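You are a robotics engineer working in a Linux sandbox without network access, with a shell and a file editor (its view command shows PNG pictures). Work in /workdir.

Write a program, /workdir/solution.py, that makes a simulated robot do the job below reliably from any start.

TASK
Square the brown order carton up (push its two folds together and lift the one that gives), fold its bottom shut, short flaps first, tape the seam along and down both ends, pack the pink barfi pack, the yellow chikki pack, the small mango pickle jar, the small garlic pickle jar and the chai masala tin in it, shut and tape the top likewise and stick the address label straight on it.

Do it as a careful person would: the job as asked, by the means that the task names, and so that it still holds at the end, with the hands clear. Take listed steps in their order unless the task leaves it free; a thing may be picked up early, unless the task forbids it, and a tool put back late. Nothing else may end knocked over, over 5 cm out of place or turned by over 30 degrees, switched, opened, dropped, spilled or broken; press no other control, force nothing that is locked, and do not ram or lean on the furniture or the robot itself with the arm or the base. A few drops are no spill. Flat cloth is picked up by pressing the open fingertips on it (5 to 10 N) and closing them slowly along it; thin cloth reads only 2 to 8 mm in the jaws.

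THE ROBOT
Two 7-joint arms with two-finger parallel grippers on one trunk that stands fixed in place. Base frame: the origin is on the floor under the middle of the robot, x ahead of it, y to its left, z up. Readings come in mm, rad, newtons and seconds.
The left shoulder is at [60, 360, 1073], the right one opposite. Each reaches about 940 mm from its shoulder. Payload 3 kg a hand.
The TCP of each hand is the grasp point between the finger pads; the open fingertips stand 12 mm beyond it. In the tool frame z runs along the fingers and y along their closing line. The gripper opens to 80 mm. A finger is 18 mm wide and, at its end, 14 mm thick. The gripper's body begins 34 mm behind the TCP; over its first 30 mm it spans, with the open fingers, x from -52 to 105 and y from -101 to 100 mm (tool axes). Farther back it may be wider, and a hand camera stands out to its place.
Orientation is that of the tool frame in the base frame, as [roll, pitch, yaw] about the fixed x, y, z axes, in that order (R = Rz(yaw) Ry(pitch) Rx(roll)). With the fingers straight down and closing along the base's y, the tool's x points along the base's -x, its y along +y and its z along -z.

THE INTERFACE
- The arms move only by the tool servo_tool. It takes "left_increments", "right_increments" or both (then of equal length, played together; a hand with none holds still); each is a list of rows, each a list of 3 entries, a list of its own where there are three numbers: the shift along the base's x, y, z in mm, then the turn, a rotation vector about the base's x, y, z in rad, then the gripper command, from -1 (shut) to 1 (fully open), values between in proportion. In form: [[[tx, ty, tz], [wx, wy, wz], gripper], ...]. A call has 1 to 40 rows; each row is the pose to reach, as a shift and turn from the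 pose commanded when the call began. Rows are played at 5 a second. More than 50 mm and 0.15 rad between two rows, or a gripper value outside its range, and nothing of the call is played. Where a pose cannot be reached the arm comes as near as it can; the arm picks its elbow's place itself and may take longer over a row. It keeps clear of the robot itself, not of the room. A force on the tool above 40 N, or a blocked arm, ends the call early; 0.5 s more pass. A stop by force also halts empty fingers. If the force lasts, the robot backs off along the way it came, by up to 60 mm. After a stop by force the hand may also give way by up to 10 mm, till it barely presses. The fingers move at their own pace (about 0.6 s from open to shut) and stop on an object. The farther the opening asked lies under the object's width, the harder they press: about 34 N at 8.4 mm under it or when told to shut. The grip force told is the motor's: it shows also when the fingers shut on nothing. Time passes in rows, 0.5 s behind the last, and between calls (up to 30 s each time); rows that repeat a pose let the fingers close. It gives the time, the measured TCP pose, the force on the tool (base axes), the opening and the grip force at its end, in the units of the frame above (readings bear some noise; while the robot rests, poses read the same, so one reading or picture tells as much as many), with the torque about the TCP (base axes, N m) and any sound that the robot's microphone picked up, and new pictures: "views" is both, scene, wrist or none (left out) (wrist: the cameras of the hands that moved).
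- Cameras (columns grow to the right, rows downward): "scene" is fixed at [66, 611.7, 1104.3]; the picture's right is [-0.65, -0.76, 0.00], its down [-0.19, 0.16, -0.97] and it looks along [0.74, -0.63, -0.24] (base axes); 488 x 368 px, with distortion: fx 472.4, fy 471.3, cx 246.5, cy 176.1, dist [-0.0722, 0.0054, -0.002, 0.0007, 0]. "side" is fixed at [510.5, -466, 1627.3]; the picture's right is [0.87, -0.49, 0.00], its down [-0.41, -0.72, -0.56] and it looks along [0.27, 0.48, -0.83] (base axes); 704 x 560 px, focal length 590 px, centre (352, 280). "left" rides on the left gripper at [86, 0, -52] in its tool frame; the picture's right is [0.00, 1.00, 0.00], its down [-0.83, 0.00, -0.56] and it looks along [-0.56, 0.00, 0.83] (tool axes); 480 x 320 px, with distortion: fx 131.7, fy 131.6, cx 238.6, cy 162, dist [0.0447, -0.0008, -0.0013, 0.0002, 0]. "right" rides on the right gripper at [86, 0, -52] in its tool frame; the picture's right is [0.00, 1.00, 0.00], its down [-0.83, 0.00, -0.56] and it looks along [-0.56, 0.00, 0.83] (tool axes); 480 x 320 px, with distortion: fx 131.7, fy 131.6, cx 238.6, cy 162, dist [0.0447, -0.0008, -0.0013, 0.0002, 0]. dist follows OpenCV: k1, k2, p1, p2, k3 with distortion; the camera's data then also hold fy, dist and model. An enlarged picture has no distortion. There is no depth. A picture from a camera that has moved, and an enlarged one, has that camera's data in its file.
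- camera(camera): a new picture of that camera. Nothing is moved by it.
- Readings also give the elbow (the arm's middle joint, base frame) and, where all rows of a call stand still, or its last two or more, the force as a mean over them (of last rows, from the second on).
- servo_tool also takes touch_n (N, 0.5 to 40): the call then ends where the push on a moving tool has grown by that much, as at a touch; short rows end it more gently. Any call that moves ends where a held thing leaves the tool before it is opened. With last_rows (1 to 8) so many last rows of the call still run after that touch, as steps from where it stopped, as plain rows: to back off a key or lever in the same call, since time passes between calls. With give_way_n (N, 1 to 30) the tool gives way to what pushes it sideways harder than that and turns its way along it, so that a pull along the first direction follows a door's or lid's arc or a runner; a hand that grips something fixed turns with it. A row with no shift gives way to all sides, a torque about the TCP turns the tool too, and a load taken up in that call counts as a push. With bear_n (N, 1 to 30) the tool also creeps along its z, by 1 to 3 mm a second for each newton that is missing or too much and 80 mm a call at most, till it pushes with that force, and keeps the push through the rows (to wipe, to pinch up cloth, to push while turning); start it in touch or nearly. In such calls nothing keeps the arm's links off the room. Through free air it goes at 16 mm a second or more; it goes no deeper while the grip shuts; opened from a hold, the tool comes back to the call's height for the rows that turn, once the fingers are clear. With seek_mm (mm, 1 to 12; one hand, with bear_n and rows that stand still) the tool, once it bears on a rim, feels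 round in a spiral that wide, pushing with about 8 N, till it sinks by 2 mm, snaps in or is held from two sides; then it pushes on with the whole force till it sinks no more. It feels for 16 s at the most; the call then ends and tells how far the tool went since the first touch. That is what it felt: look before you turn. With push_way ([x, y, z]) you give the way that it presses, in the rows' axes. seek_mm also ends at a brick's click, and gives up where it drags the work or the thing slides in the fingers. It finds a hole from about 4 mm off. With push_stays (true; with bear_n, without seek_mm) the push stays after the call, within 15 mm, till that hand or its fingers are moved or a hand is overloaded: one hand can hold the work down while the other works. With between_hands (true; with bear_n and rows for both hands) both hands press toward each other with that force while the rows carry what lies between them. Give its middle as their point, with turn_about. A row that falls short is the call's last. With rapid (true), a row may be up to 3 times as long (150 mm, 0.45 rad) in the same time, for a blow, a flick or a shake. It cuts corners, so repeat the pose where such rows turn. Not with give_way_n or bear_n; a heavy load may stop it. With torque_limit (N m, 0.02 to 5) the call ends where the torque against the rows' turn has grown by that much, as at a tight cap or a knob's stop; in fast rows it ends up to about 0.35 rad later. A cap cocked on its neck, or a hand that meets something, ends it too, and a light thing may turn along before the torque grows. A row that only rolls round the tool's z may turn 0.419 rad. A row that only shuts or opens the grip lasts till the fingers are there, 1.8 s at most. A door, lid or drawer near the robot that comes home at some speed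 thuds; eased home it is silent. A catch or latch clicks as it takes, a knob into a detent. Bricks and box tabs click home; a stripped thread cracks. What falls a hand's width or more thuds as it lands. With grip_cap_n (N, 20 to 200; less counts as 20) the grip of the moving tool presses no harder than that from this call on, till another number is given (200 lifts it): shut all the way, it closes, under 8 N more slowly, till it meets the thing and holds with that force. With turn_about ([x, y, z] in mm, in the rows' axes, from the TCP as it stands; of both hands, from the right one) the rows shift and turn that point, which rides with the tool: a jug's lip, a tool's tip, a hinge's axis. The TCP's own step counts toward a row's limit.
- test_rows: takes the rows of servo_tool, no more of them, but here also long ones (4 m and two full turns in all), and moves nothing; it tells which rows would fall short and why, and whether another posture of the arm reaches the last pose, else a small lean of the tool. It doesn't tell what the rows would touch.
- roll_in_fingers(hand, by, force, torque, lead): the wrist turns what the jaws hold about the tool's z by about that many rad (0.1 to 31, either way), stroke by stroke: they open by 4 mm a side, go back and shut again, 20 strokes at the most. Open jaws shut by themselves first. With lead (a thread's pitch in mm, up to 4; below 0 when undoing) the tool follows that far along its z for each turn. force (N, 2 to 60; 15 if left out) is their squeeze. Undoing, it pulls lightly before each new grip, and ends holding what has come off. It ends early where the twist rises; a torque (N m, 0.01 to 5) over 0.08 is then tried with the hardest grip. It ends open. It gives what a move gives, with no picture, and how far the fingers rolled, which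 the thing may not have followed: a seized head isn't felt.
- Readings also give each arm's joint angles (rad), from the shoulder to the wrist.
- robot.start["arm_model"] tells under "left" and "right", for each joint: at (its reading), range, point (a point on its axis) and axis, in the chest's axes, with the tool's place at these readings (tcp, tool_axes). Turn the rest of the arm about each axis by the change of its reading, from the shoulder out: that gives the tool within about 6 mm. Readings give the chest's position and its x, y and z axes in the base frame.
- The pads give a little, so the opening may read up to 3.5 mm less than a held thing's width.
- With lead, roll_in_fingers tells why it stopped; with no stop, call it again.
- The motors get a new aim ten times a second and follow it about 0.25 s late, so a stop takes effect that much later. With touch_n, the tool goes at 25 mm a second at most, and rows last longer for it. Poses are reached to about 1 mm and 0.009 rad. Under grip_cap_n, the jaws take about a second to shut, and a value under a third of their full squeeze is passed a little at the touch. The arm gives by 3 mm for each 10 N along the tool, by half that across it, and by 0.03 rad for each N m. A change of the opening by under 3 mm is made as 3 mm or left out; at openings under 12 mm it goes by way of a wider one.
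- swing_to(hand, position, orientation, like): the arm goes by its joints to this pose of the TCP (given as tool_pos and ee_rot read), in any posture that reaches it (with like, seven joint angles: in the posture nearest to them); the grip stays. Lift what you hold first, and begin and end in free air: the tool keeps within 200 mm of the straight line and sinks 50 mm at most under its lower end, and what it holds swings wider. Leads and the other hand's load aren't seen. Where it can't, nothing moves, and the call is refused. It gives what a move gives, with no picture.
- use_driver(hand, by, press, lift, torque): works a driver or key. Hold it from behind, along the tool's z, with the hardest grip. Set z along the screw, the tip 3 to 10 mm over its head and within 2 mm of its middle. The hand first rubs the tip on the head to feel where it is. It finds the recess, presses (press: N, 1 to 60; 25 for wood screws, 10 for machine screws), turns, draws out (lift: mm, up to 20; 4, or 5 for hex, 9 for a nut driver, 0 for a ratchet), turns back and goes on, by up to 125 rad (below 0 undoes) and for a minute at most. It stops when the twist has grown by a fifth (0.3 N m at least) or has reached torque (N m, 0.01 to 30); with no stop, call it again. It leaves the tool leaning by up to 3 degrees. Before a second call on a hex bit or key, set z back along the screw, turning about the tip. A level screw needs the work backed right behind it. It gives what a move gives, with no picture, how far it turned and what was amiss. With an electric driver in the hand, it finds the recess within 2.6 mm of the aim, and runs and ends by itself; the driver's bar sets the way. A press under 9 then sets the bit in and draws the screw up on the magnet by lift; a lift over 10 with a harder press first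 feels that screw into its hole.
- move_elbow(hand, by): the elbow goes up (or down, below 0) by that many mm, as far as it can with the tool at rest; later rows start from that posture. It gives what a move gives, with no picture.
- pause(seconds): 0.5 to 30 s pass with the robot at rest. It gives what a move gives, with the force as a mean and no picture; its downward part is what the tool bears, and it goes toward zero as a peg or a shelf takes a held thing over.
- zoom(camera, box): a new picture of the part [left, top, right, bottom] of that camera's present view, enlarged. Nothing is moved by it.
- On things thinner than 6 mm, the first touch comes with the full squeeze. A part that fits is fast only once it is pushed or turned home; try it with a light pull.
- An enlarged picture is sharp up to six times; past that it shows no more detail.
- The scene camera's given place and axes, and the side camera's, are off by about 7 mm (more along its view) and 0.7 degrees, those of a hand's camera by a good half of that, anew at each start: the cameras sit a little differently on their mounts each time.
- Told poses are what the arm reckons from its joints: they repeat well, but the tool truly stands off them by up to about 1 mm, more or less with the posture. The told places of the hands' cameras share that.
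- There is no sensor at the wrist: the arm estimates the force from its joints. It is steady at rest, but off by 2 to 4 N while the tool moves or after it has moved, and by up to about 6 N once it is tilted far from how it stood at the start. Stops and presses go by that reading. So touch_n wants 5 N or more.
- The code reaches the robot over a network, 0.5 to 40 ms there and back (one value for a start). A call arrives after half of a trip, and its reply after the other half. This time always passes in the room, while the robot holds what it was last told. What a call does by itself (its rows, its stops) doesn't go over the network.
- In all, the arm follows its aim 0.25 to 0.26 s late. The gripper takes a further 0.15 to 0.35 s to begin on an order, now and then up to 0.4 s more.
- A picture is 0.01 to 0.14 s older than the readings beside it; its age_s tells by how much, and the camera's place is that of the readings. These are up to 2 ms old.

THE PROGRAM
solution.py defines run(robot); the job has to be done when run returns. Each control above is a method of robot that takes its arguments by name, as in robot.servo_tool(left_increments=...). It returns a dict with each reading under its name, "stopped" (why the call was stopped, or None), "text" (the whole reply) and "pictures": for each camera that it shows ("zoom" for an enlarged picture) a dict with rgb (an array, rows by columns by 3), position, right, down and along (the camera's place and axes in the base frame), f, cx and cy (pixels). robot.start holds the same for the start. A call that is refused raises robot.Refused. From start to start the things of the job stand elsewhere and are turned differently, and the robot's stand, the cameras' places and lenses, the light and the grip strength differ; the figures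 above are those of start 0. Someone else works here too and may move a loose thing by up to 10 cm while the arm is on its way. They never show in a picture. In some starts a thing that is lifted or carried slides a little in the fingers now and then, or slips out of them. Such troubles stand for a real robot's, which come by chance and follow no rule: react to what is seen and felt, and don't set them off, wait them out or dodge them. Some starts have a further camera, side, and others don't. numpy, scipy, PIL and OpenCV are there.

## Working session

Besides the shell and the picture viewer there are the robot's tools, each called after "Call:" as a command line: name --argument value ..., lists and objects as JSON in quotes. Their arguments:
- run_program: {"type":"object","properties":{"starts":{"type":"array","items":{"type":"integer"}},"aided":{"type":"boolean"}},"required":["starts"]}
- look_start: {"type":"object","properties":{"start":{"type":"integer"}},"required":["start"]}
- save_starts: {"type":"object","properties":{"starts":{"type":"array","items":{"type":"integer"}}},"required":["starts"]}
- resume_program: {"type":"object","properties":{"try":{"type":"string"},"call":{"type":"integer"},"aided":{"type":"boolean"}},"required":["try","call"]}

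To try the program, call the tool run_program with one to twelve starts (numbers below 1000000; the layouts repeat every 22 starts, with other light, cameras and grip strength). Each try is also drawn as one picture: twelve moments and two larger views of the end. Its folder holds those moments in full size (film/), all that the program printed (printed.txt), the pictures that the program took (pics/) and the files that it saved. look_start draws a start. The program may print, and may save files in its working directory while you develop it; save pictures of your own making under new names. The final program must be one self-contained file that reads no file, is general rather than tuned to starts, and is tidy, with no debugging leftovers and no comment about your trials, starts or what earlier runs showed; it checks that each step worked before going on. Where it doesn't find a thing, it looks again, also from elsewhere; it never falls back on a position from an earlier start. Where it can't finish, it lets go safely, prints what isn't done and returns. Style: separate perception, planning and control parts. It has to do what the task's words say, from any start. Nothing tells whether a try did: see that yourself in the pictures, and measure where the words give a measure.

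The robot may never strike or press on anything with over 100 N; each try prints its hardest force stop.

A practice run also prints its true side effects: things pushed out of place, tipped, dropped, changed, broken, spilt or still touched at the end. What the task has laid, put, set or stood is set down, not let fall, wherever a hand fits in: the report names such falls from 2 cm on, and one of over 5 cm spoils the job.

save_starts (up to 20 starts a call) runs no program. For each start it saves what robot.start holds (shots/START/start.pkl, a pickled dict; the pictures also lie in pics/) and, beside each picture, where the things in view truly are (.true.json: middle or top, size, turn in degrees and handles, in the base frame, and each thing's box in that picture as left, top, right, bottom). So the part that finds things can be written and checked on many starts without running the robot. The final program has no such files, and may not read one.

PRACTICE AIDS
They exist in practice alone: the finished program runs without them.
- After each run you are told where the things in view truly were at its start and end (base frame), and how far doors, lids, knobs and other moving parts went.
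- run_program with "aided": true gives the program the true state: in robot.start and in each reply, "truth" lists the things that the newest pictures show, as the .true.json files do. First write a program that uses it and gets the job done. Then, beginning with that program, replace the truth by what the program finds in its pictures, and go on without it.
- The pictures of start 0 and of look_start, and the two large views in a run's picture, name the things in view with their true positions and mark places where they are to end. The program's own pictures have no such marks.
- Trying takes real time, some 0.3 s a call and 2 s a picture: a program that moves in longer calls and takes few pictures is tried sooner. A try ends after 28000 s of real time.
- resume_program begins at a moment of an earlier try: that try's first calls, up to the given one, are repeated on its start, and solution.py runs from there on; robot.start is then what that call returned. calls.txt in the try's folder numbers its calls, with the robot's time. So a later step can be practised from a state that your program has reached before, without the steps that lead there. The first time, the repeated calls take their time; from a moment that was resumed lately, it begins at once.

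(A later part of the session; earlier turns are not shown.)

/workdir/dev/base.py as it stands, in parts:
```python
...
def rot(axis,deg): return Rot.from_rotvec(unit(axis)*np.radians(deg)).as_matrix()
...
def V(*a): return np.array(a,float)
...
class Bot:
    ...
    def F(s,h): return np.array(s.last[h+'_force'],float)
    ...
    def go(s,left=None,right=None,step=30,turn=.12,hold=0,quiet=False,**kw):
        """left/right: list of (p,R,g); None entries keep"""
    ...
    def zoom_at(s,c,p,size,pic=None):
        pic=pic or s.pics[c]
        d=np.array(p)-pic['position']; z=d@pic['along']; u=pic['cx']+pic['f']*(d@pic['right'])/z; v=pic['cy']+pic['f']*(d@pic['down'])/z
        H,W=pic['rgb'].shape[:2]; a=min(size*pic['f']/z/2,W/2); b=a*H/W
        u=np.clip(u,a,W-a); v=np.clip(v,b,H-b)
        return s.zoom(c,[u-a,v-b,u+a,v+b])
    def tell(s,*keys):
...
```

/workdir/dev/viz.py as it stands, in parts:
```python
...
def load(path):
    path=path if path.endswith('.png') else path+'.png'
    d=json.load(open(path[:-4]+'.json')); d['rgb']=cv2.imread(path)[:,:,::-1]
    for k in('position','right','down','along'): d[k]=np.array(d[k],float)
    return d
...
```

View /tmp/a.png

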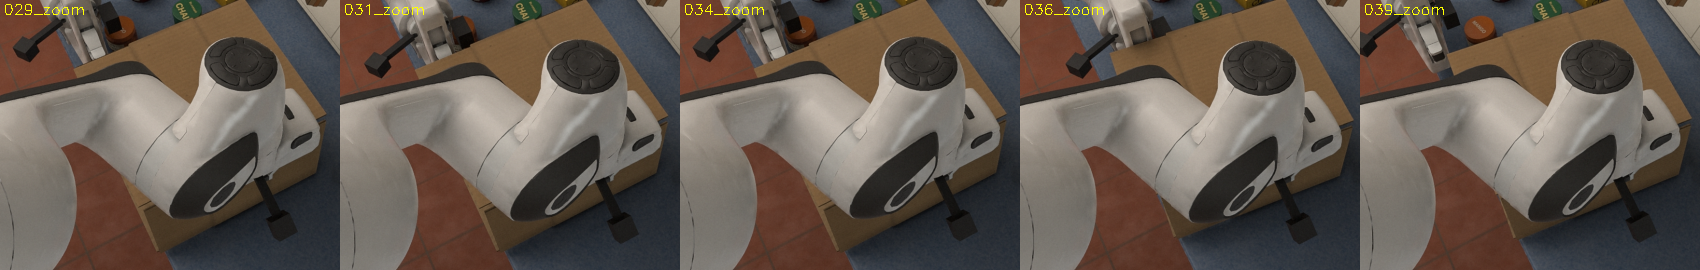

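```bash
cd /workdir; ls; ls dev runs; cat dev/base.py; cat dev/mk.sh
```

```text
dev
pics
runs
shots
solution.py
start0
dev:
base.py
e1.py
e2.py
e3.py
e4.py
e5.py
kin.py
mk.sh
mont.py
t1.py
viz.py

runs:
002_start0
003_start0
004_start0
005_start0
006_start0
007_start0
008_start0
009_start0
010_start0
011_start0
012_start0
013_start0
014_start0
015_start0
016_start0
017_start0
import numpy as np, cv2, json, pickle, time
from scipy.spatial.transform import Rotation as Rot
X,Y,Z=np.eye(3)
def unit(v):
    v=np.asarray(v,float); return v/np.linalg.norm(v)
def rot(axis,deg): return Rot.from_rotvec(unit(axis)*np.radians(deg)).as_matrix()
def frame(z,y=None,x=None):
    z=unit(z)
    if y is not None:
        x=unit(np.cross(y,z))
    else:
        x=unit(np.asarray(x,float)-z*np.dot(x,z))
    return np.column_stack([x,np.cross(z,x),z])
def rv(R): return Rot.from_matrix(R).as_rotvec()
DOWN=frame(-Z,y=Y)
def V(*a): return np.array(a,float)
np.set_printoptions(precision=1,suppress=True,linewidth=200)
class Bot:
    def __init__(s,robot):
        s.r=robot; s.last=robot.start; s.cmd={}; s.g={}; s.n=0
        for h in('left','right'):
            s.sync(h); w=s.last[h+'_width']
            s.g[h]=-1. if s.last[h+'_grasp_force']>5 else w/40-1
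        s.v={}; s.pics=robot.start.get('pictures')
        if RESUME: s.n,s.cmd,s.g,s.v,s.pics=pickle.loads(RESUME)
        s.pics={c:{**p,'rgb':p['rgb'][:,:,:0]} for c,p in s.pics.items()}
    def save(s):
        with open('state.pk','ab') as f: pickle.dump((s.n,s.cmd,s.g,s.v,s.pics),f)
    def pos(s,h): return np.array(s.last[h+'_tool_pos'],float)
    def R(s,h): return Rot.from_euler('xyz',s.last[h+'_ee_rot']).as_matrix()
    def F(s,h): return np.array(s.last[h+'_force'],float)
    def sync(s,h): s.cmd[h]=(s.pos(h),s.R(h))
    def go(s,left=None,right=None,step=30,turn=.12,hold=0,quiet=False,**kw):
        """left/right: list of (p,R,g); None entries keep"""
        W={h:([w] if isinstance(w,tuple) else w) for h,w in(('left',left),('right',right)) if w is not None}
        n=len(next(iter(W.values())))
        cur={h:(*s.cmd[h],s.g[h]) for h in W}; rows={h:[] for h in W}
        for i in range(n):
            nx={}
            for h in W:
                w=tuple(W[h][i])+(None,None)
                nx[h]=tuple(cur[h][k] if w[k] is None else (np.array(w[k],float) if k<2 else w[k]) for k in range(3))
            m=max(1,*[int(np.ceil(max(np.linalg.norm(nx[h][0]-cur[h][0])/step,np.linalg.norm(rv(nx[h][1]@cur[h][1].T))/turn)-1e-6)) for h in W])
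            for h in W:
                d=rv(nx[h][1]@cur[h][1].T)
                for k in range(1,m+1):
                    rows[h].append((cur[h][0]+(nx[h][0]-cur[h][0])*k/m,Rot.from_rotvec(d*k/m).as_matrix()@cur[h][1],nx[h][2]))
            cur=nx
        for h in W: rows[h]+=[rows[h][-1]]*hold
        N=len(next(iter(rows.values()))); views=kw.pop('views',None)
        for a in range(0,N,40):
            args={h+'_increments':[[(p-s.cmd[h][0]).tolist(),rv(R@s.cmd[h][1].T).tolist(),float(g)] for p,R,g in rows[h][a:a+40]] for h in W}
            if views and a+40>=N: args['views']=views
            s.last=s.r.servo_tool(**args,**kw); s.n+=1
            for h in W:
                p,R,g=rows[h][a:a+40][-1]; s.cmd[h]=(p,R); s.g[h]=g
            extra=[l for l in s.last['text'].split('\n') if not l.startswith(('time_s','left_','right_','chest','stopped in')) and 'joints allow' not in l]
            if not quiet or s.last['stopped']:
                print(f"#{s.n} t={s.last['time_s']:.0f}",*[f"{h[0]} {s.pos(h)} e{s.pos(h)-s.cmd[h][0]} a{np.degrees(np.linalg.norm(rv(s.R(h)@s.cmd[h][1].T))):.1f} F{s.F(h)} w{s.last[h+'_width']}" for h in W],(s.last['stopped'] or '')[:90],' '.join(extra)[:300])
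            if s.last['stopped'] or 'bear_n' in kw or 'give_way_n' in kw:
                for h in W: s.sync(h)
            s.save()
            if s.last['stopped']: break
        return s.last
    def grip(s,h,g,**kw): return s.go(**{h:(None,None,g)},hold=3,**kw)
    def swing(s,h,p,R,like=None):
        kw={} if like is None else dict(like=list(map(float,like)))
        s.last=s.r.swing_to(hand=h,position=list(map(float,p)),orientation=Rot.from_matrix(R).as_euler('xyz').tolist(),**kw); s.n+=1
        s.sync(h); s.save(); print(f'#{s.n} swing',h,s.pos(h),np.round(s.last[h+'_joint angles'],2).tolist(),s.last['stopped'])
    def cam(s,c):
        r=s.r.camera(camera=c); s.n+=1; s.truth=r.get('truth'); return r['pictures'][c]
    def zoom(s,c,box):
        r=s.r.zoom(camera=c,box=[int(b) for b in box]); s.n+=1; s.truth=r.get('truth'); return r['pictures']['zoom']
    def zoom_at(s,c,p,size,pic=None):
        pic=pic or s.pics[c]
        d=np.array(p)-pic['position']; z=d@pic['along']; u=pic['cx']+pic['f']*(d@pic['right'])/z; v=pic['cy']+pic['f']*(d@pic['down'])/z
        H,W=pic['rgb'].shape[:2]; a=min(size*pic['f']/z/2,W/2); b=a*H/W
        u=np.clip(u,a,W-a); v=np.clip(v,b,H-b)
        return s.zoom(c,[u-a,v-b,u+a,v+b])
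    def tell(s,*keys):
        T=s.truth; T=T['things'] if isinstance(T,dict) else T
        o=[]
        for t in T or []:
            n=t['name'].replace('brown order carton','C')
            if keys and not any(k in n for k in keys): continue
            if 'now' in t: o.append(f"{n[2:]}={t['now']:.1f}")
            else: o.append(f"{n} {t.get('centre',t.get('top'))} yaw{t.get('yaw')} tilt{t.get('tilt')}")
        print('   T:','; '.join(o))
        return {t['name']:t for t in T or []}
#!/bin/bash
# mk.sh file [run call]
cd /workdir/dev; python3 - "$@" <<'P'
import sys,pickle,glob
st=None
if len(sys.argv)>2:
    d=glob.glob(f'/workdir/runs/{sys.argv[2]}*')[0]; f=open(glob.glob(d+'/**/state.pk',recursive=True)[0],'rb'); n=int(sys.argv[3])
    while True:
        try: x=pickle.load(f)
        except EOFError: break
        if x[0]<=n: st=x
    print(d,'state of call',st[0]); st=pickle.dumps((n,)+st[1:])
open('../solution.py','w').write(f'RESUME={st!r}\n'+open('base.py').read()+''.join(open(x).read() for x in sys.argv[1].split(',')))
P
```

```bash
cd /workdir; cat dev/e2.py; cat dev/e3.py; cat dev/e5.py; cat dev/mont.py; cat dev/viz.py
```

```text
def run(robot):
    import os; print(os.getcwd(),os.path.exists('/workdir/dev/base.py'))
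    b=Bot(robot)
    C=rot(Z,-1); O=V(666,41,740)
    P=lambda x,y,z: O+C@V(x,y,z)
    RL=C@rot(Z,-90)@DOWN; RR=C@rot(Z,90)@DOWN
    gl=.2
    b.go(left=(P(0,136,120),RL,gl),right=(P(0,-315,120),RR,gl),quiet=True)
    b.go(left=(P(0,136,14),),right=(P(0,-315,14),),step=15,hold=2,quiet=True)
    b.go(left=(P(0,129,14),),right=(P(0,-301,14),),step=3,hold=2,quiet=True)
    for k in (13,16,18,20,22):
        b.go(left=(P(0,129-k,14),),right=(P(0,-301+k,14),),step=1,hold=3)
        b.zoom_at('scene',P(0,-60,60),600); b.tell('right wall')
        if b.last['stopped']: break
def run(robot):
    b=Bot(robot)
    C=rot(Z,-1); O=V(667,40,740)
    P=lambda x,y,z: O+C@V(x,y,z)
    RL=C@rot(Z,-90)@DOWN; RR=C@rot(Z,90)@DOWN
    def look(*k): b.zoom_at('scene',P(0,-100,90),600); T=b.tell('right wall',*k); print('     ',T['brown order carton right wall']['pivot'],b.F('left'),b.F('right'))
    def st(th):
        t=np.radians(th); I=lambda xs,ys: np.interp(th,xs,ys)
        sh=I([2,35,80],[0,0,-70]); pre=I([2,12,45,90],[14,13,2.5,3]); tl=I([25,50],[0,8])
        corner=V(0,sh-120-170*np.cos(t)-3.5*np.sin(t),3.5+170*np.sin(t)+I([2,30,62,86],[4.5,1,1,-30]))
        Rl=rot(X,-tl)@rot(Z,-90)@DOWN
        tip=Rl@V(-9,0,12); z=2+18*np.sin(np.radians(tl))-tip[2]; blk=Rl@V(-52,0,-44)
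        y=max(120+I([2,45],[-1.5,2.5])-tip[1],120+3.5/np.sin(t)-(z+blk[2]-3.5)/np.tan(t)-blk[1])
        return (P(0,sh+y-pre,z),C@Rl),(P(*(corner+V(0,-9+pre-I([62,86],[0,1.5]),0))),RR)
    for ths in((5,10,15,20,30,40,50,55,60,65,70,75),(80,83,86,90)):
        S=[st(t) for t in ths]
        b.go(left=[s[0] for s in S],right=[s[1] for s in S],step=6,hold=2); look()
    for k in range(5):
        if b.F('right')[2]>15: break
        b.go(right=(b.cmd['right'][0]-V(0,0,3),),step=3,hold=2)
    look()
    l0=b.cmd['left'][0]
    b.go(left=[(l0+V(0,15,8),),(l0+V(0,30,80),),(l0+V(-100,60,120),)],step=15,hold=2,quiet=True); look()
def run(robot):
    b=Bot(robot)
    C=rot(Z,-1); O=V(667,-32,740)
    P=lambda x,y,z: O+C@V(x,y,z)
    def look(*k): b.zoom_at('side',P(-50,0,90),500); T=b.tell('right wall','left bottom'); print('     ',b.F('left'),b.F('right'))
    b.go(right=(b.cmd['right'][0]+V(0,-8,0),),step=2,hold=2,quiet=True)
    H=C@frame(-Y,x=-X)
    def fl(a,r=40):
        a=np.radians(a); return (P(-47-r*np.cos(a)-3.5*np.sin(a)-9,120-r*np.sin(a)+3.5*np.cos(a)+12,143),H,-1)
    b.go(left=[(V(560,220,1000),DOWN,-1),(P(-96,170,200),H),fl(-15)],hold=2); look()
    b.go(left=[fl(a) for a in (0,15,30,45)],step=8,hold=2); look()
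    b.go(left=[fl(a) for a in (30,15,0,-15)],step=8,hold=2,quiet=True); look()
    b.go(left=[fl(a) for a in (0,15,30,45,60,75,90)],step=8,hold=2); look()
    b.go(left=[(fl(90)[0]+V(-50,10,0),),(fl(90)[0]+V(-60,80,0),)],step=10,hold=2,quiet=True); look()
import sys,glob,cv2,numpy as np
# usage: mont.py run cols width pattern/indices
run=sorted(glob.glob('/workdir/runs/*'))[-1] if sys.argv[1]=='-' else glob.glob(f'/workdir/runs/{sys.argv[1]}*')[0]
cols=int(sys.argv[2]); W=int(sys.argv[3])
fs=sorted(f for f in glob.glob(run+'/pics/*.png') if not f.split('/')[-1].startswith('000'))
if len(sys.argv)>4:
    a=sys.argv[4]
    if a.startswith('film'): 
        fs=sorted(glob.glob(run+'/film/*.*g')); 
        if len(sys.argv)>5: fs=[fs[int(i)] for i in sys.argv[5].split(',')]
    elif ':' in a: fs=eval(f'fs[{a}]')
    elif a[0].isalpha(): fs=[f for f in fs if a in f.split('/')[-1]]
    else: fs=[fs[int(i)] for i in a.split(',')]
ims=[]
for f in fs:
    im=cv2.imread(f); im=cv2.resize(im,(W,int(W*im.shape[0]/im.shape[1])),interpolation=cv2.INTER_AREA if W<im.shape[1] else cv2.INTER_CUBIC)
    cv2.putText(im,f.split('/')[-1][:-4],(3,14),0,.5,(0,255,255),1); ims.append(im)
rows=[]
for i in range(0,len(ims),cols):
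    r=ims[i:i+cols]; H=max(x.shape[0] for x in r)
    r=[np.pad(x,((0,H-x.shape[0]),(0,0),(0,0))) for x in r]+[np.zeros((H,W,3),np.uint8)]*(cols-len(r))
    rows.append(np.hstack(r))
cv2.imwrite('/tmp/a.png',np.vstack(rows)); print(run,len(fs))
import cv2,json,numpy as np,glob
def load(path):
    path=path if path.endswith('.png') else path+'.png'
    d=json.load(open(path[:-4]+'.json')); d['rgb']=cv2.imread(path)[:,:,::-1]
    for k in('position','right','down','along'): d[k]=np.array(d[k],float)
    return d
def project(pic,P):
    d=np.asarray(P,float)-pic['position']; z=d@pic['along']; x=d@pic['right']/z; y=d@pic['down']/z
    if pic.get('dist') is not None:
        k1,k2,p1,p2,k3=pic['dist']; r=x*x+y*y; f=1+k1*r+k2*r*r+k3*r**3
        x,y=x*f+2*p1*x*y+p2*(r+2*x*x),y*f+p1*(r+2*y*y)+2*p2*x*y
    return np.stack([pic['cx']+pic['f']*x,pic['cy']+pic.get('fy',pic['f'])*y],-1)
def plane(pic,o,eu,ev,ur,vr,s=2,grid=10):
    u=np.arange(ur[0],ur[1],1/s); v=np.arange(vr[1],vr[0],-1/s)
    P=np.array(o)+u[None,:,None]*np.array(eu)+v[:,None,None]*np.array(ev)
    m=project(pic,P).astype(np.float32)-.5
    im=cv2.remap(np.ascontiguousarray(pic['rgb'][:,:,::-1]),m[...,0],m[...,1],cv2.INTER_CUBIC)
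    if grid:
        g=im.copy()
        for a in range(int(np.ceil(ur[0]/grid))*grid,int(ur[1]),grid):
            cv2.line(g,(int((a-ur[0])*s),0),(int((a-ur[0])*s),im.shape[0]),(255,255,255),1)
        for a in range(int(np.ceil(vr[0]/grid))*grid,int(vr[1]),grid):
            cv2.line(g,(0,int((vr[1]-a)*s)),(im.shape[1],int((vr[1]-a)*s)),(255,255,255),1)
        im=cv2.addWeighted(im,.8,g,.2,0)
        for a in range(int(np.ceil(ur[0]/grid/2))*grid*2,int(ur[1]),grid*2): cv2.putText(im,str(a),(int((a-ur[0])*s),12),0,.4,(0,255,255),1)
        for a in range(int(np.ceil(vr[0]/grid/2))*grid*2,int(vr[1]),grid*2): cv2.putText(im,str(a),(0,int((vr[1]-a)*s)),0,.4,(0,255,255),1)
    return im
def R(n): return glob.glob(f'/workdir/runs/{n}*')[0]+'/pics/'
```

```bash
cd /workdir; cat dev/kin.py; ls start0/pics; ls runs/017_start0 runs/017_start0/pics | head -50
```

```text
RESUME=None
exec(open('/workdir/dev/base.py').read())
_S=pickle.load(open('/workdir/shots/0/start.pkl','rb'))
def _rod(a,t):
    K=np.array([[0,-a[2],a[1]],[a[2],0,-a[0]],[-a[1],a[0],0]]); return np.eye(3)+np.sin(t)*K+(1-np.cos(t))*K@K
class Arm:
    def __init__(s,h):
        m=_S['arm_model'][h]; s.h=h; c=V(0,0,1073)
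        s.at=np.array(m['at']); s.lim=np.array(m['range']); s.pt=np.array(m['point'])+c; s.ax=np.array([unit(a) for a in m['axis']])
        s.tcp=np.array(m['tcp'])+c; s.R0=np.array(m['tool_axes']).T; u,_,v=np.linalg.svd(s.R0); s.R0=u@v
    def fk(s,q):
        R=np.eye(3); t=np.zeros(3); P=[];A=[]
        for i in range(7):
            p=R@s.pt[i]+t; a=R@s.ax[i]; P.append(p); A.append(a)
            M=_rod(a,q[i]-s.at[i]); R=M@R; t=M@(t-p)+p
        return R@s.tcp+t,R@s.R0,np.array(P),np.array(A)
    def ik(s,p,R,q,n=40,pull=0.):
        q=np.array(q,float); mid=s.lim.mean(1); half=(s.lim[:,1]-s.lim[:,0])/2
        for it in range(n):
            t,M,P,A=s.fk(q); e=np.r_[(p-t)/300,rv(R@M.T)]
            if np.linalg.norm(e)<1e-4 and (it>0 or not pull): break
            J=np.vstack([np.cross(A,t-P).T/300,A.T]); x=(q-mid)/half
            w=1/(1+(np.abs(x)>.8)*30*(np.abs(x)-.8)**1*5); Jw=J*w
            G=Jw.T@np.linalg.inv(Jw@J.T+1e-4*np.eye(6)); d=G@e
            if pull and it<n-6: d+=(np.eye(7)-np.linalg.pinv(J)@J)@(-pull*x**5)
            d*=min(1,.3/np.abs(d).max()); q=np.clip(q+d,s.lim[:,0],s.lim[:,1])
        t,M,_,_=s.fk(q); return q,np.linalg.norm(np.r_[p-t,300*rv(R@M.T)])
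    def margin(s,q): return np.minimum(q-s.lim[:,0],s.lim[:,1]-q)
    def sols(s,p,R,n=30,seed=0):
        rg=np.random.default_rng(seed); o=[]
        for k in range(n):
            q,e=s.ik(p,R,s.at if k==0 else rg.uniform(s.lim[:,0],s.lim[:,1])*V(.5,.7,.6,1,1,1,1),60)
            if e<1: o.append(q)
        return o
    def spheres(s,q,w=0):
        t,M,P,A=s.fk(q); S=[]
        def seg(a,b,r,n):
            for k in np.linspace(0,1,n): S.append((*(a+(b-a)*k),r))
        sg=-1 if s.h=='left' else 1; W=P[4]; f=unit(A[4]*np.sign(A[4]@(W-P[3]))); c=sg*A[5]
        seg(P[0],P[2],65,5); seg(P[3]-A[3]*50,P[3]+A[3]*50,62,3); seg(W-f*384,W-f*240,60,3)
        seg(W-f*220+c*45,W-f*130+c*80,42,3); seg(W-f*100+c*82,W+c*78,42,4); seg(W+c*40,W-c*5,48,2)
        z=M[:,2]; seg(W,t-z*210,46,3); seg(t-z*265,t-z*150,45,4)
        return np.array(S),hand_pts(w)@M.T+t
def _box(x,y,h,d=12):
    g=[np.linspace(a,b,max(2,int(np.ceil((b-a)/d))+1)) for a,b in(x,y,h)]
    G=np.array(np.meshgrid(*g,indexing='ij')).reshape(3,-1).T
    k=np.zeros(len(G),bool)
    for i,(a,b) in enumerate((x,y,h)): k|=(G[:,i]==a)|(G[:,i]==b)
    return G[k]*V(1,1,-1)
_H=np.vstack([_box((-19,19),(-100,100),(34,108)),_box((-52,-29),(-17,17),(44,80)),[(x,y,-h) for x,h in((100,51),(113,70),(93,84),(80,64),(60,78),(40,88)) for y in(-12,12)],_box((-20,20),(-88,-40),(112,150),20),_box((-6,6),(44,103),(108,126),20),
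   [(44*np.cos(a),44*np.sin(a),-h) for a in np.arange(16)*np.pi/8 for h in(110,130,150)]])
def finger_pts(w):
    return np.array([(x,s*(w/2+y),-h) for s in(-1,1) for x in(-9,9) for y,h in((0,-12),(14,-12),(0,6),(14,6),(20,15),(26,25),(26,34))],float)
def hand_pts(w): return np.vstack([finger_pts(w),_H])
ARM={h:Arm(h) for h in('left','right')}
def boxdist(pts,c,R,half):
    d=np.abs((pts[:,:3]-c)@R)-half
    o=np.linalg.norm(np.maximum(d,0),axis=1)+np.minimum(d.max(1),0)
    return o-(pts[:,3] if pts.shape[1]>3 else 0)
TABLE=(V(950,0,690),np.eye(3),V(402,700,50))
def track(h,q,way,step=25,turn=.12,pull=.02):
    a=ARM[h]; p0,R0,_,_=a.fk(q); Q=[]; worst=0
    for p,R in way:
        d=rv(R@R0.T); m=max(1,int(np.ceil(max(np.linalg.norm(p-p0)/step,np.linalg.norm(d)/turn))))
        for k in range(1,m+1):
            q,e=a.ik(p0+(p-p0)*k/m,Rot.from_rotvec(d*k/m).as_matrix()@R0,q,15,pull); worst=max(worst,e); Q.append(q)
        p0,R0=p,R
    return np.array(Q),worst
000_left.json
000_left.png
000_right.json
000_right.png
000_scene.json
000_scene.png
000_side.json
000_side.png
runs/017_start0:
calls.txt
film
film.png
pics
printed.txt
solution.py
state.pk

runs/017_start0/pics:
029_zoom.json
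029_zoom.png
031_zoom.json
031_zoom.png
034_zoom.json
034_zoom.png
036_zoom.json
036_zoom.png
039_zoom.json
039_zoom.png
```

View /workdir/start0/pics/000_side.png

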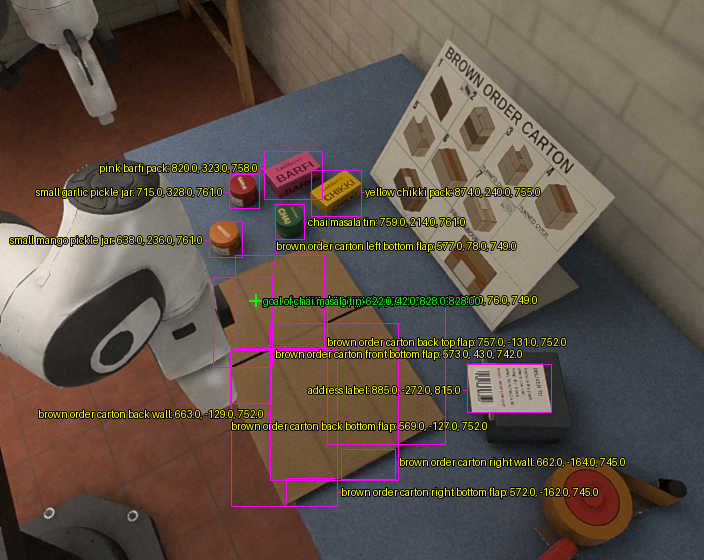

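View /workdir/runs/017_start0/film.png

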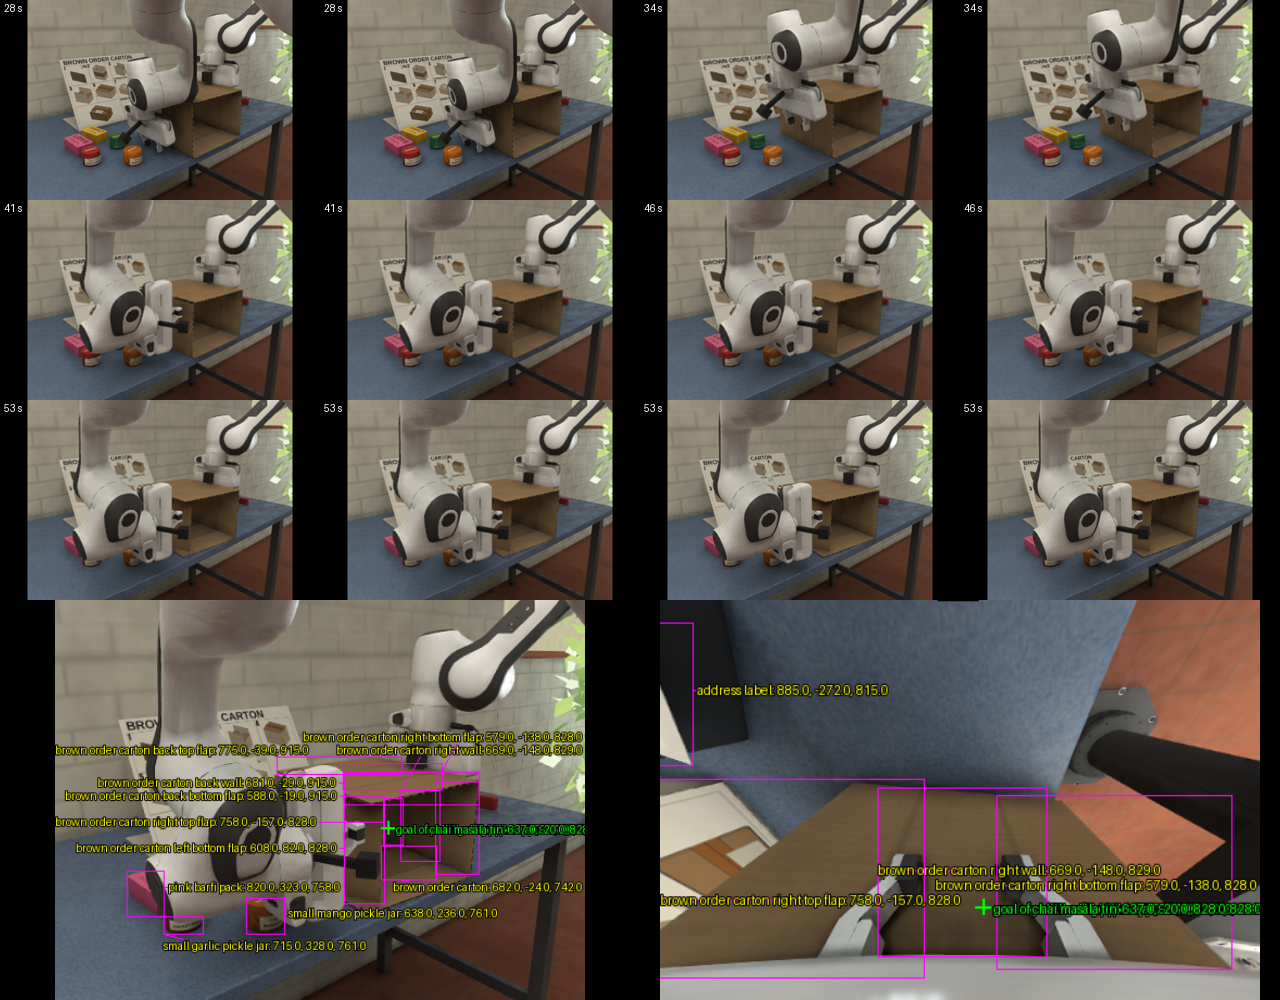

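```bash
cd /workdir; python3 -c "
import json
d=json.load(open('shots/0/pics/000_side.true.json')) if __import__('os').path.exists('shots/0/pics/000_side.true.json') else None
print(json.dumps(d)[:6000])"; ls shots/0 shots/0/pics
```

```text
{"time_s": 0.0, "things": [{"name": "brown order carton", "centre": [666.0, 41.0, 742.0], "size": [240.0, 101.0, 4.0], "yaw": -91.0, "tilt": 0, "foot_top_z": [740.0, 743.0]}, {"name": "pink barfi pack", "centre": [820.0, 323.0, 758.0], "size": [100.0, 55.0, 36.0], "yaw": 4.0, "tilt": 0, "foot_top_z": [740.0, 776.0], "box": [264, 151, 322, 199]}, {"name": "brown order carton inside", "top": [622.0, 42.0, 828.0], "size": [228.0, 158.0], "yaw": -91.0}, {"name": "yellow chikki pack", "centre": [874.0, 240.0, 755.0], "size": [90.0, 50.0, 30.0], "yaw": 12.0, "tilt": 0, "foot_top_z": [740.0, 770.0], "box": [311, 170, 361, 216]}, {"name": "small mango pickle jar", "centre": [638.0, 236.0, 761.0], "size": [54.0, 54.0, 43.0], "yaw": -77.0, "tilt": 0, "foot_top_z": [740.0, 783.0], "box": [209, 221, 242, 257]}, {"name": "small garlic pickle jar", "centre": [715.0, 328.0, 761.0], "size": [54.0, 54.0, 43.0], "yaw": -95.0, "tilt": 0, "foot_top_z": [740.0, 783.0], "box": [229, 174, 259, 208]}, {"name": "chai masala tin", "centre": [759.0, 214.0, 761.0], "size": [54.0, 54.0, 42.0], "yaw": -94.0, "tilt": 0, "foot_top_z": [740.0, 782.0], "box": [275, 204, 304, 239]}, {"name": "address label", "centre": [885.0, -272.0, 815.0], "size": [76.0, 114.0, 0.0], "yaw": -120.0, "tilt": 0, "foot_top_z": [814.0, 816.0], "box": [467, 364, 551, 412]}, {"name": "brown order carton back bottom flap", "centre": [569.0, -127.0, 752.0], "handles": [[533.0, -165.0, 752.0]], "moves": "turns", "axis": [-0.02, -1.0, 0.0], "pivot": [612.0, -128.0, 752.0], "now": 0.0, "shut_open":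 [90.0, 0.0], "box": [231, 350, 337, 506]}, {"name": "brown order carton right bottom flap", "centre": [572.0, -162.0, 745.0], "handles": [[538.0, -134.0, 744.0]], "moves": "turns", "axis": [0.02, 1.0, -0.03], "pivot": [615.0, -163.0, 745.0], "now": -0.0, "shut_open": [90.0, 0.0], "box": [286, 478, 337, 506]}, {"name": "brown order carton back wall", "centre": [663.0, -129.0, 752.0], "moves": "turns", "axis": [-1.0, 0.02, 0.0], "pivot": [660.0, -249.0, 750.0], "now": 178.0, "shut_open": [90.0, 0.0], "box": [270, 323, 398, 480]}, {"name": "brown order carton front bottom flap", "centre": [573.0, 43.0, 742.0], "handles": [[539.0, 83.0, 742.0]], "moves": "turns", "axis": [0.02, 1.0, 0.0], "pivot": [616.0, 42.0, 742.0], "now": 0.0, "shut_open": [90.0, 0.0], "box": [230, 349, 271, 403]}, {"name": "brown order carton right wall", "centre": [662.0, -164.0, 745.0], "moves": "turns", "axis": [-1.0, 0.02, 0.0], "pivot": [664.0, -79.0, 743.0], "now": 2.0, "shut_open": [90.0, 0.0], "box": [341, 449, 395, 479]}, {"name": "brown order carton left bottom flap", "centre": [577.0, 78.0, 749.0], "handles": [[542.0, 51.0, 750.0]], "moves": "turns", "axis": [-0.02, -1.0, 0.03], "pivot": [620.0, 77.0, 749.0], "now": 0.0, "shut_open": [90.0, 0.0], "box": [213, 277, 272, 367]}, {"name": "brown order carton left wall", "centre": [667.0, 76.0, 749.0], "moves": "turns", "axis": [-1.0, 0.02, 0.0], "pivot": [665.0, -9.0, 750.0], "now": 2.0, "shut_open": [90.0, 0.0], "box": [235, 255, 324, 348]}, {"name": "brown order carton back top flap", "centre": [757.0, -131.0, 752.0], "handles": [[791.0, -132.0, 752.0]], "moves": "turns", "axis": [0.02, 1.0, 0.0], "pivot": [713.0, -130.0, 752.0], "now": 0.0, "shut_open": [90.0, 0.0], "box": [327, 304, 445, 444]}]}
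shots/0:
pics
start.pkl

shots/0/pics:
000_left.json
000_left.png
000_left.true.json
000_right.json
000_right.png
000_right.true.json
000_scene.json
000_scene.png
000_scene.true.json
000_side.json
000_side.png
000_side.true.json
```

```bash
cd /workdir/dev; cat > e6.py <<'E'
def run(robot):
    b=Bot(robot)
    C=rot(Z,-1); O=V(667,-32,740)
    P=lambda x,y,z: O+C@V(x,y,z)
    def look(*k):
        b.zoom_at('side',P(-50,0,90),500); T=b.tell('right wall'); print('     ',T['brown order carton right wall']['pivot'],b.F('right'))
    p0=b.cmd['right'][0]; print(p0)
    def at(th,dz=0):
        t=np.radians(th); t0=np.radians(92.7)
        return (p0+C@V(0,-170*(np.cos(t)-np.cos(t0)),170*(np.sin(t)-np.sin(t0))+dz),)
    look()
    b.go(right=[at(t) for t in(97,102,107,112)],step=6,hold=2); look()
    for k in range(2):
        robot.pause(seconds=30); b.n+=1
        b.go(right=(None,),hold=2); 
    look()
    b.go(right=[at(t,2) for t in(107,102,97,90)],step=6,hold=2); look()
    for ths in((85,80),(70,60),(50,40),(30,20)):
        b.go(right=[at(t,25) for t in ths],step=6,hold=2); look()
E
./mk.sh e6.py 015 16
```

```text
/workdir/runs/015_start0 state of call 16
```

Call:
resume_program --try "015_start0" --call 16 --aided true

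```text
start 0: the program ran to its end; ended at 114 s after 18 calls; force stops 0; side effects: none; picture: runs/018_start0/film.png
truly, at the start (base frame, mm): brown order carton middle [666.0, 41.0, 742.0], turned -91.0 degrees; pink barfi pack middle [820.0, 323.0, 758.0], turned 4.0 degrees; brown order carton inside top [622.0, 42.0, 828.0], turned -91.0 degrees; yellow chikki pack middle [874.0, 240.0, 755.0], turned 12.0 degrees; small mango pickle jar middle [638.0, 236.0, 761.0], turned -77.0 degrees; small garlic pickle jar middle [715.0, 328.0, 761.0], turned -95.0 degrees; chai masala tin middle [759.0, 214.0, 761.0], turned -94.0 degrees; address label middle [885.0, -272.0, 815.0], turned -120.0 degrees; brown order carton back bottom flap middle [569.0, -127.0, 752.0], turned to 0.0 degrees (shut 90.0, open 0.0); brown order carton right bottom flap middle [572.0, -162.0, 745.0], turned to -0.0 degrees (shut 90.0, open 0.0); brown order carton back wall middle [663.0, -129.0, 752.0], turned to 178.0 degrees (shut 90.0, open 0.0); brown order carton front bottom flap middle [573.0, 43.0, 742.0], turned to 0.0 degrees (shut 90.0, open 0.0); brown order carton right wall middle [662.0, -164.0, 745.0], turned to 2.0 degrees (shut 90.0, open 0.0); brown order carton left bottom flap middle [577.0, 78.0, 749.0], turned to 0.0 degrees (shut 90.0, open 0.0); brown order carton left wall middle [667.0, 76.0, 749.0], turned to 2.0 degrees (shut 90.0, open 0.0); brown order carton back top flap middle [757.0, -131.0, 752.0], turned to 0.0 degrees (shut 90.0, open 0.0)
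truly, at the end (base frame, mm): brown order carton middle [668.0, -12.0, 742.0], turned -91.0 degrees; pink barfi pack middle [820.0, 323.0, 758.0], turned 4.0 degrees; yellow chikki pack middle [874.0, 240.0, 755.0], turned 12.0 degrees; small mango pickle jar middle [638.0, 236.0, 761.0], turned -77.0 degrees; small garlic pickle jar middle [715.0, 328.0, 761.0], turned -95.0 degrees; chai masala tin middle [759.0, 214.0, 761.0], turned -94.0 degrees; address label middle [885.0, -272.0, 815.0], turned -120.0 degrees; brown order carton left bottom flap middle [579.0, 63.0, 815.0], turned to -0.0 degrees (shut 90.0, open 0.0); brown order carton right wall middle [665.0, -182.0, 812.0], turned to 55.1 degrees (shut 90.0, open 0.0); brown order carton right bottom flap middle [575.0, -180.0, 812.0], turned to 0.0 degrees (shut 90.0, open 0.0); brown order carton right top flap middle [755.0, -183.0, 812.0], turned to 0.0 degrees (shut 90.0, open 0.0); brown order carton left wall middle [669.0, 61.0, 815.0], turned to 55.1 degrees (shut 90.0, open 0.0); brown order carton left top flap middle [759.0, 60.0, 815.0], turned to -0.0 degrees (shut 90.0, open 0.0); brown order carton back wall middle [666.0, -109.0, 885.0], turned to 124.9 degrees (shut 90.0, open 0.0); brown order carton front bottom flap middle [574.0, -10.0, 742.0], turned to 0.1 degrees (shut 90.0, open 0.0); label feeder middle [907.0, -285.0, 777.0], turned -120.0 degrees
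truly, parts that move: brown order carton back bottom flap turns from 90 (shut) to 0 (open) degrees: 0 at the start, 0 to 0 on the way, 0 at the end; brown order carton right bottom flap turns from 90 (shut) to 0 (open) degrees: -0 at the start, -0 to -0 on the way, 0 at the end; brown order carton back wall turns from 90 (shut) to 0 (open) degrees: 178 at the start, 68.3 to 178 on the way, 124.9 at the end; brown order carton front bottom flap turns from 90 (shut) to 0 (open) degrees: 0 at the start, 0 to 0.1 on the way, 0.1 at the end; brown order carton right wall turns from 90 (shut) to 0 (open) degrees: 2 at the start, 2 to 111.7 on the way, 55.1 at the end; brown order carton left bottom flap turns from 90 (shut) to 0 (open) degrees: 0 at the start, 0 to 0 on the way, -0 at the end; brown order carton left wall turns from 90 (shut) to 0 (open) degrees: 2 at the start, 2 to 111.7 on the way, 55.1 at the end; brown order carton back top flap turns from 90 (shut) to 0 (open) degrees: 0 at the start, 0 to 0 on the way, 0 at the end
[ 663.5 -161.   871.5]
   T: right wall=92.7
      [666.0, -152.0, 743.0] [-1.4 -1.4 10.7]
#18 t=35 r [ 664.  -105.3  859.9] e[-0.5  0.   0.6] a0.3 F[-0.6 -1.6 -2.4] w48.1  
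   T: right wall=111.7
      [666.0, -135.0, 743.0] [-0.6 -1.6 -2.4]
#21 t=67 r [ 664.1 -105.4  860. ] e[-0.4 -0.1  0.7] a0.3 F[-0.5 -1.5 -2.7] w48.1  
#23 t=99 r [ 664.1 -105.4  860. ] e[-0.4 -0.1  0.7] a0.3 F[-0.3 -1.4 -2.7] w48.1  
   T: right wall=111.6
      [666.0, -135.0, 743.0] [-0.3 -1.4 -2.7]
#25 t=102 r [ 663.2 -168.9  874.3] e[-0.2  0.1  0.6] a0.3 F[ 1.4 -2.1 -4.6] w48.1  
   T: right wall=84.7
      [666.0, -133.0, 743.0] [ 1.4 -2.1 -4.6]
#27 t=105 r [ 663.  -198.9  894. ] e[ 0.2 -0.4 -0.1] a0.2 F[-1.4 -1.2 -2.1] w48.1  
   T: right wall=71.1
      [666.0, -132.0, 743.0] [-1.4 -1.2 -2.1]
#29 t=108 r [ 661.5 -254.2  873.8] e[-0.4 -0.2 -0.1] a0.2 F[ 0.  -1.4 -2.1] w48.1  
   T: right wall=55.1
      [666.0, -132.0, 743.0] [ 0.  -1.4 -2.1]
#31 t=111 r [ 661.5 -299.6  835.8] e[ 0.4 -0.4 -0.2] a0.2 F[ 1.4 -0.9 -0.2] w48.1  
   T: right wall=55.1
      [666.0, -132.0, 743.0] [ 1.4 -0.9 -0.2]
#33 t=114 r [ 660.9 -328.7  784.4] e[ 0.3 -0.  -0.4] a0.2 F[ 0.9 -0.7 -0.9] w48.1  
   T: right wall=55.1
      [666.0, -132.0, 743.0] [ 0.9 -0.7 -0.9]
```

```bash
cd /workdir/dev; cat > e6.py <<'E'
def run(robot):
    b=Bot(robot)
    C=rot(Z,-1); O=V(667,-32,740)
    P=lambda x,y,z: O+C@V(x,y,z)
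    p0=b.cmd['right'][0].copy()
    def look(*k):
        b.zoom_at('scene',P(-50,0,90),500); T=b.tell('right wall'); pv=T['brown order carton right wall']['pivot']; print('     ',pv,b.F('right'),b.last['time_s'],time.time()%1000); p0[1]=-161+pv[1]+152
    def at(th,dz=0):
        t=np.radians(th); t0=np.radians(92.7)
        return (p0+C@V(0,-170*(np.cos(t)-np.cos(t0)),170*(np.sin(t)-np.sin(t0))+dz),)
    for top,n in((112,0),(112,0),(112,1),(112,8)):
        b.go(right=[at(t) for t in(92,97,102,107,top)],step=6,hold=2,quiet=True)
        for k in range(n):
            robot.pause(seconds=30); b.n+=1
        look()
        b.go(right=[at(t,2) for t in(107,102,97,90)]+[at(t,15) for t in (80,70,60,50,40,30)],step=10,hold=2,quiet=True); look()
        b.go(right=[at(t,15) for t in (40,50,60,70,80)],step=10,quiet=True)
E
./mk.sh e6.py 015 16
```

```text
/workdir/runs/015_start0 state of call 16
```

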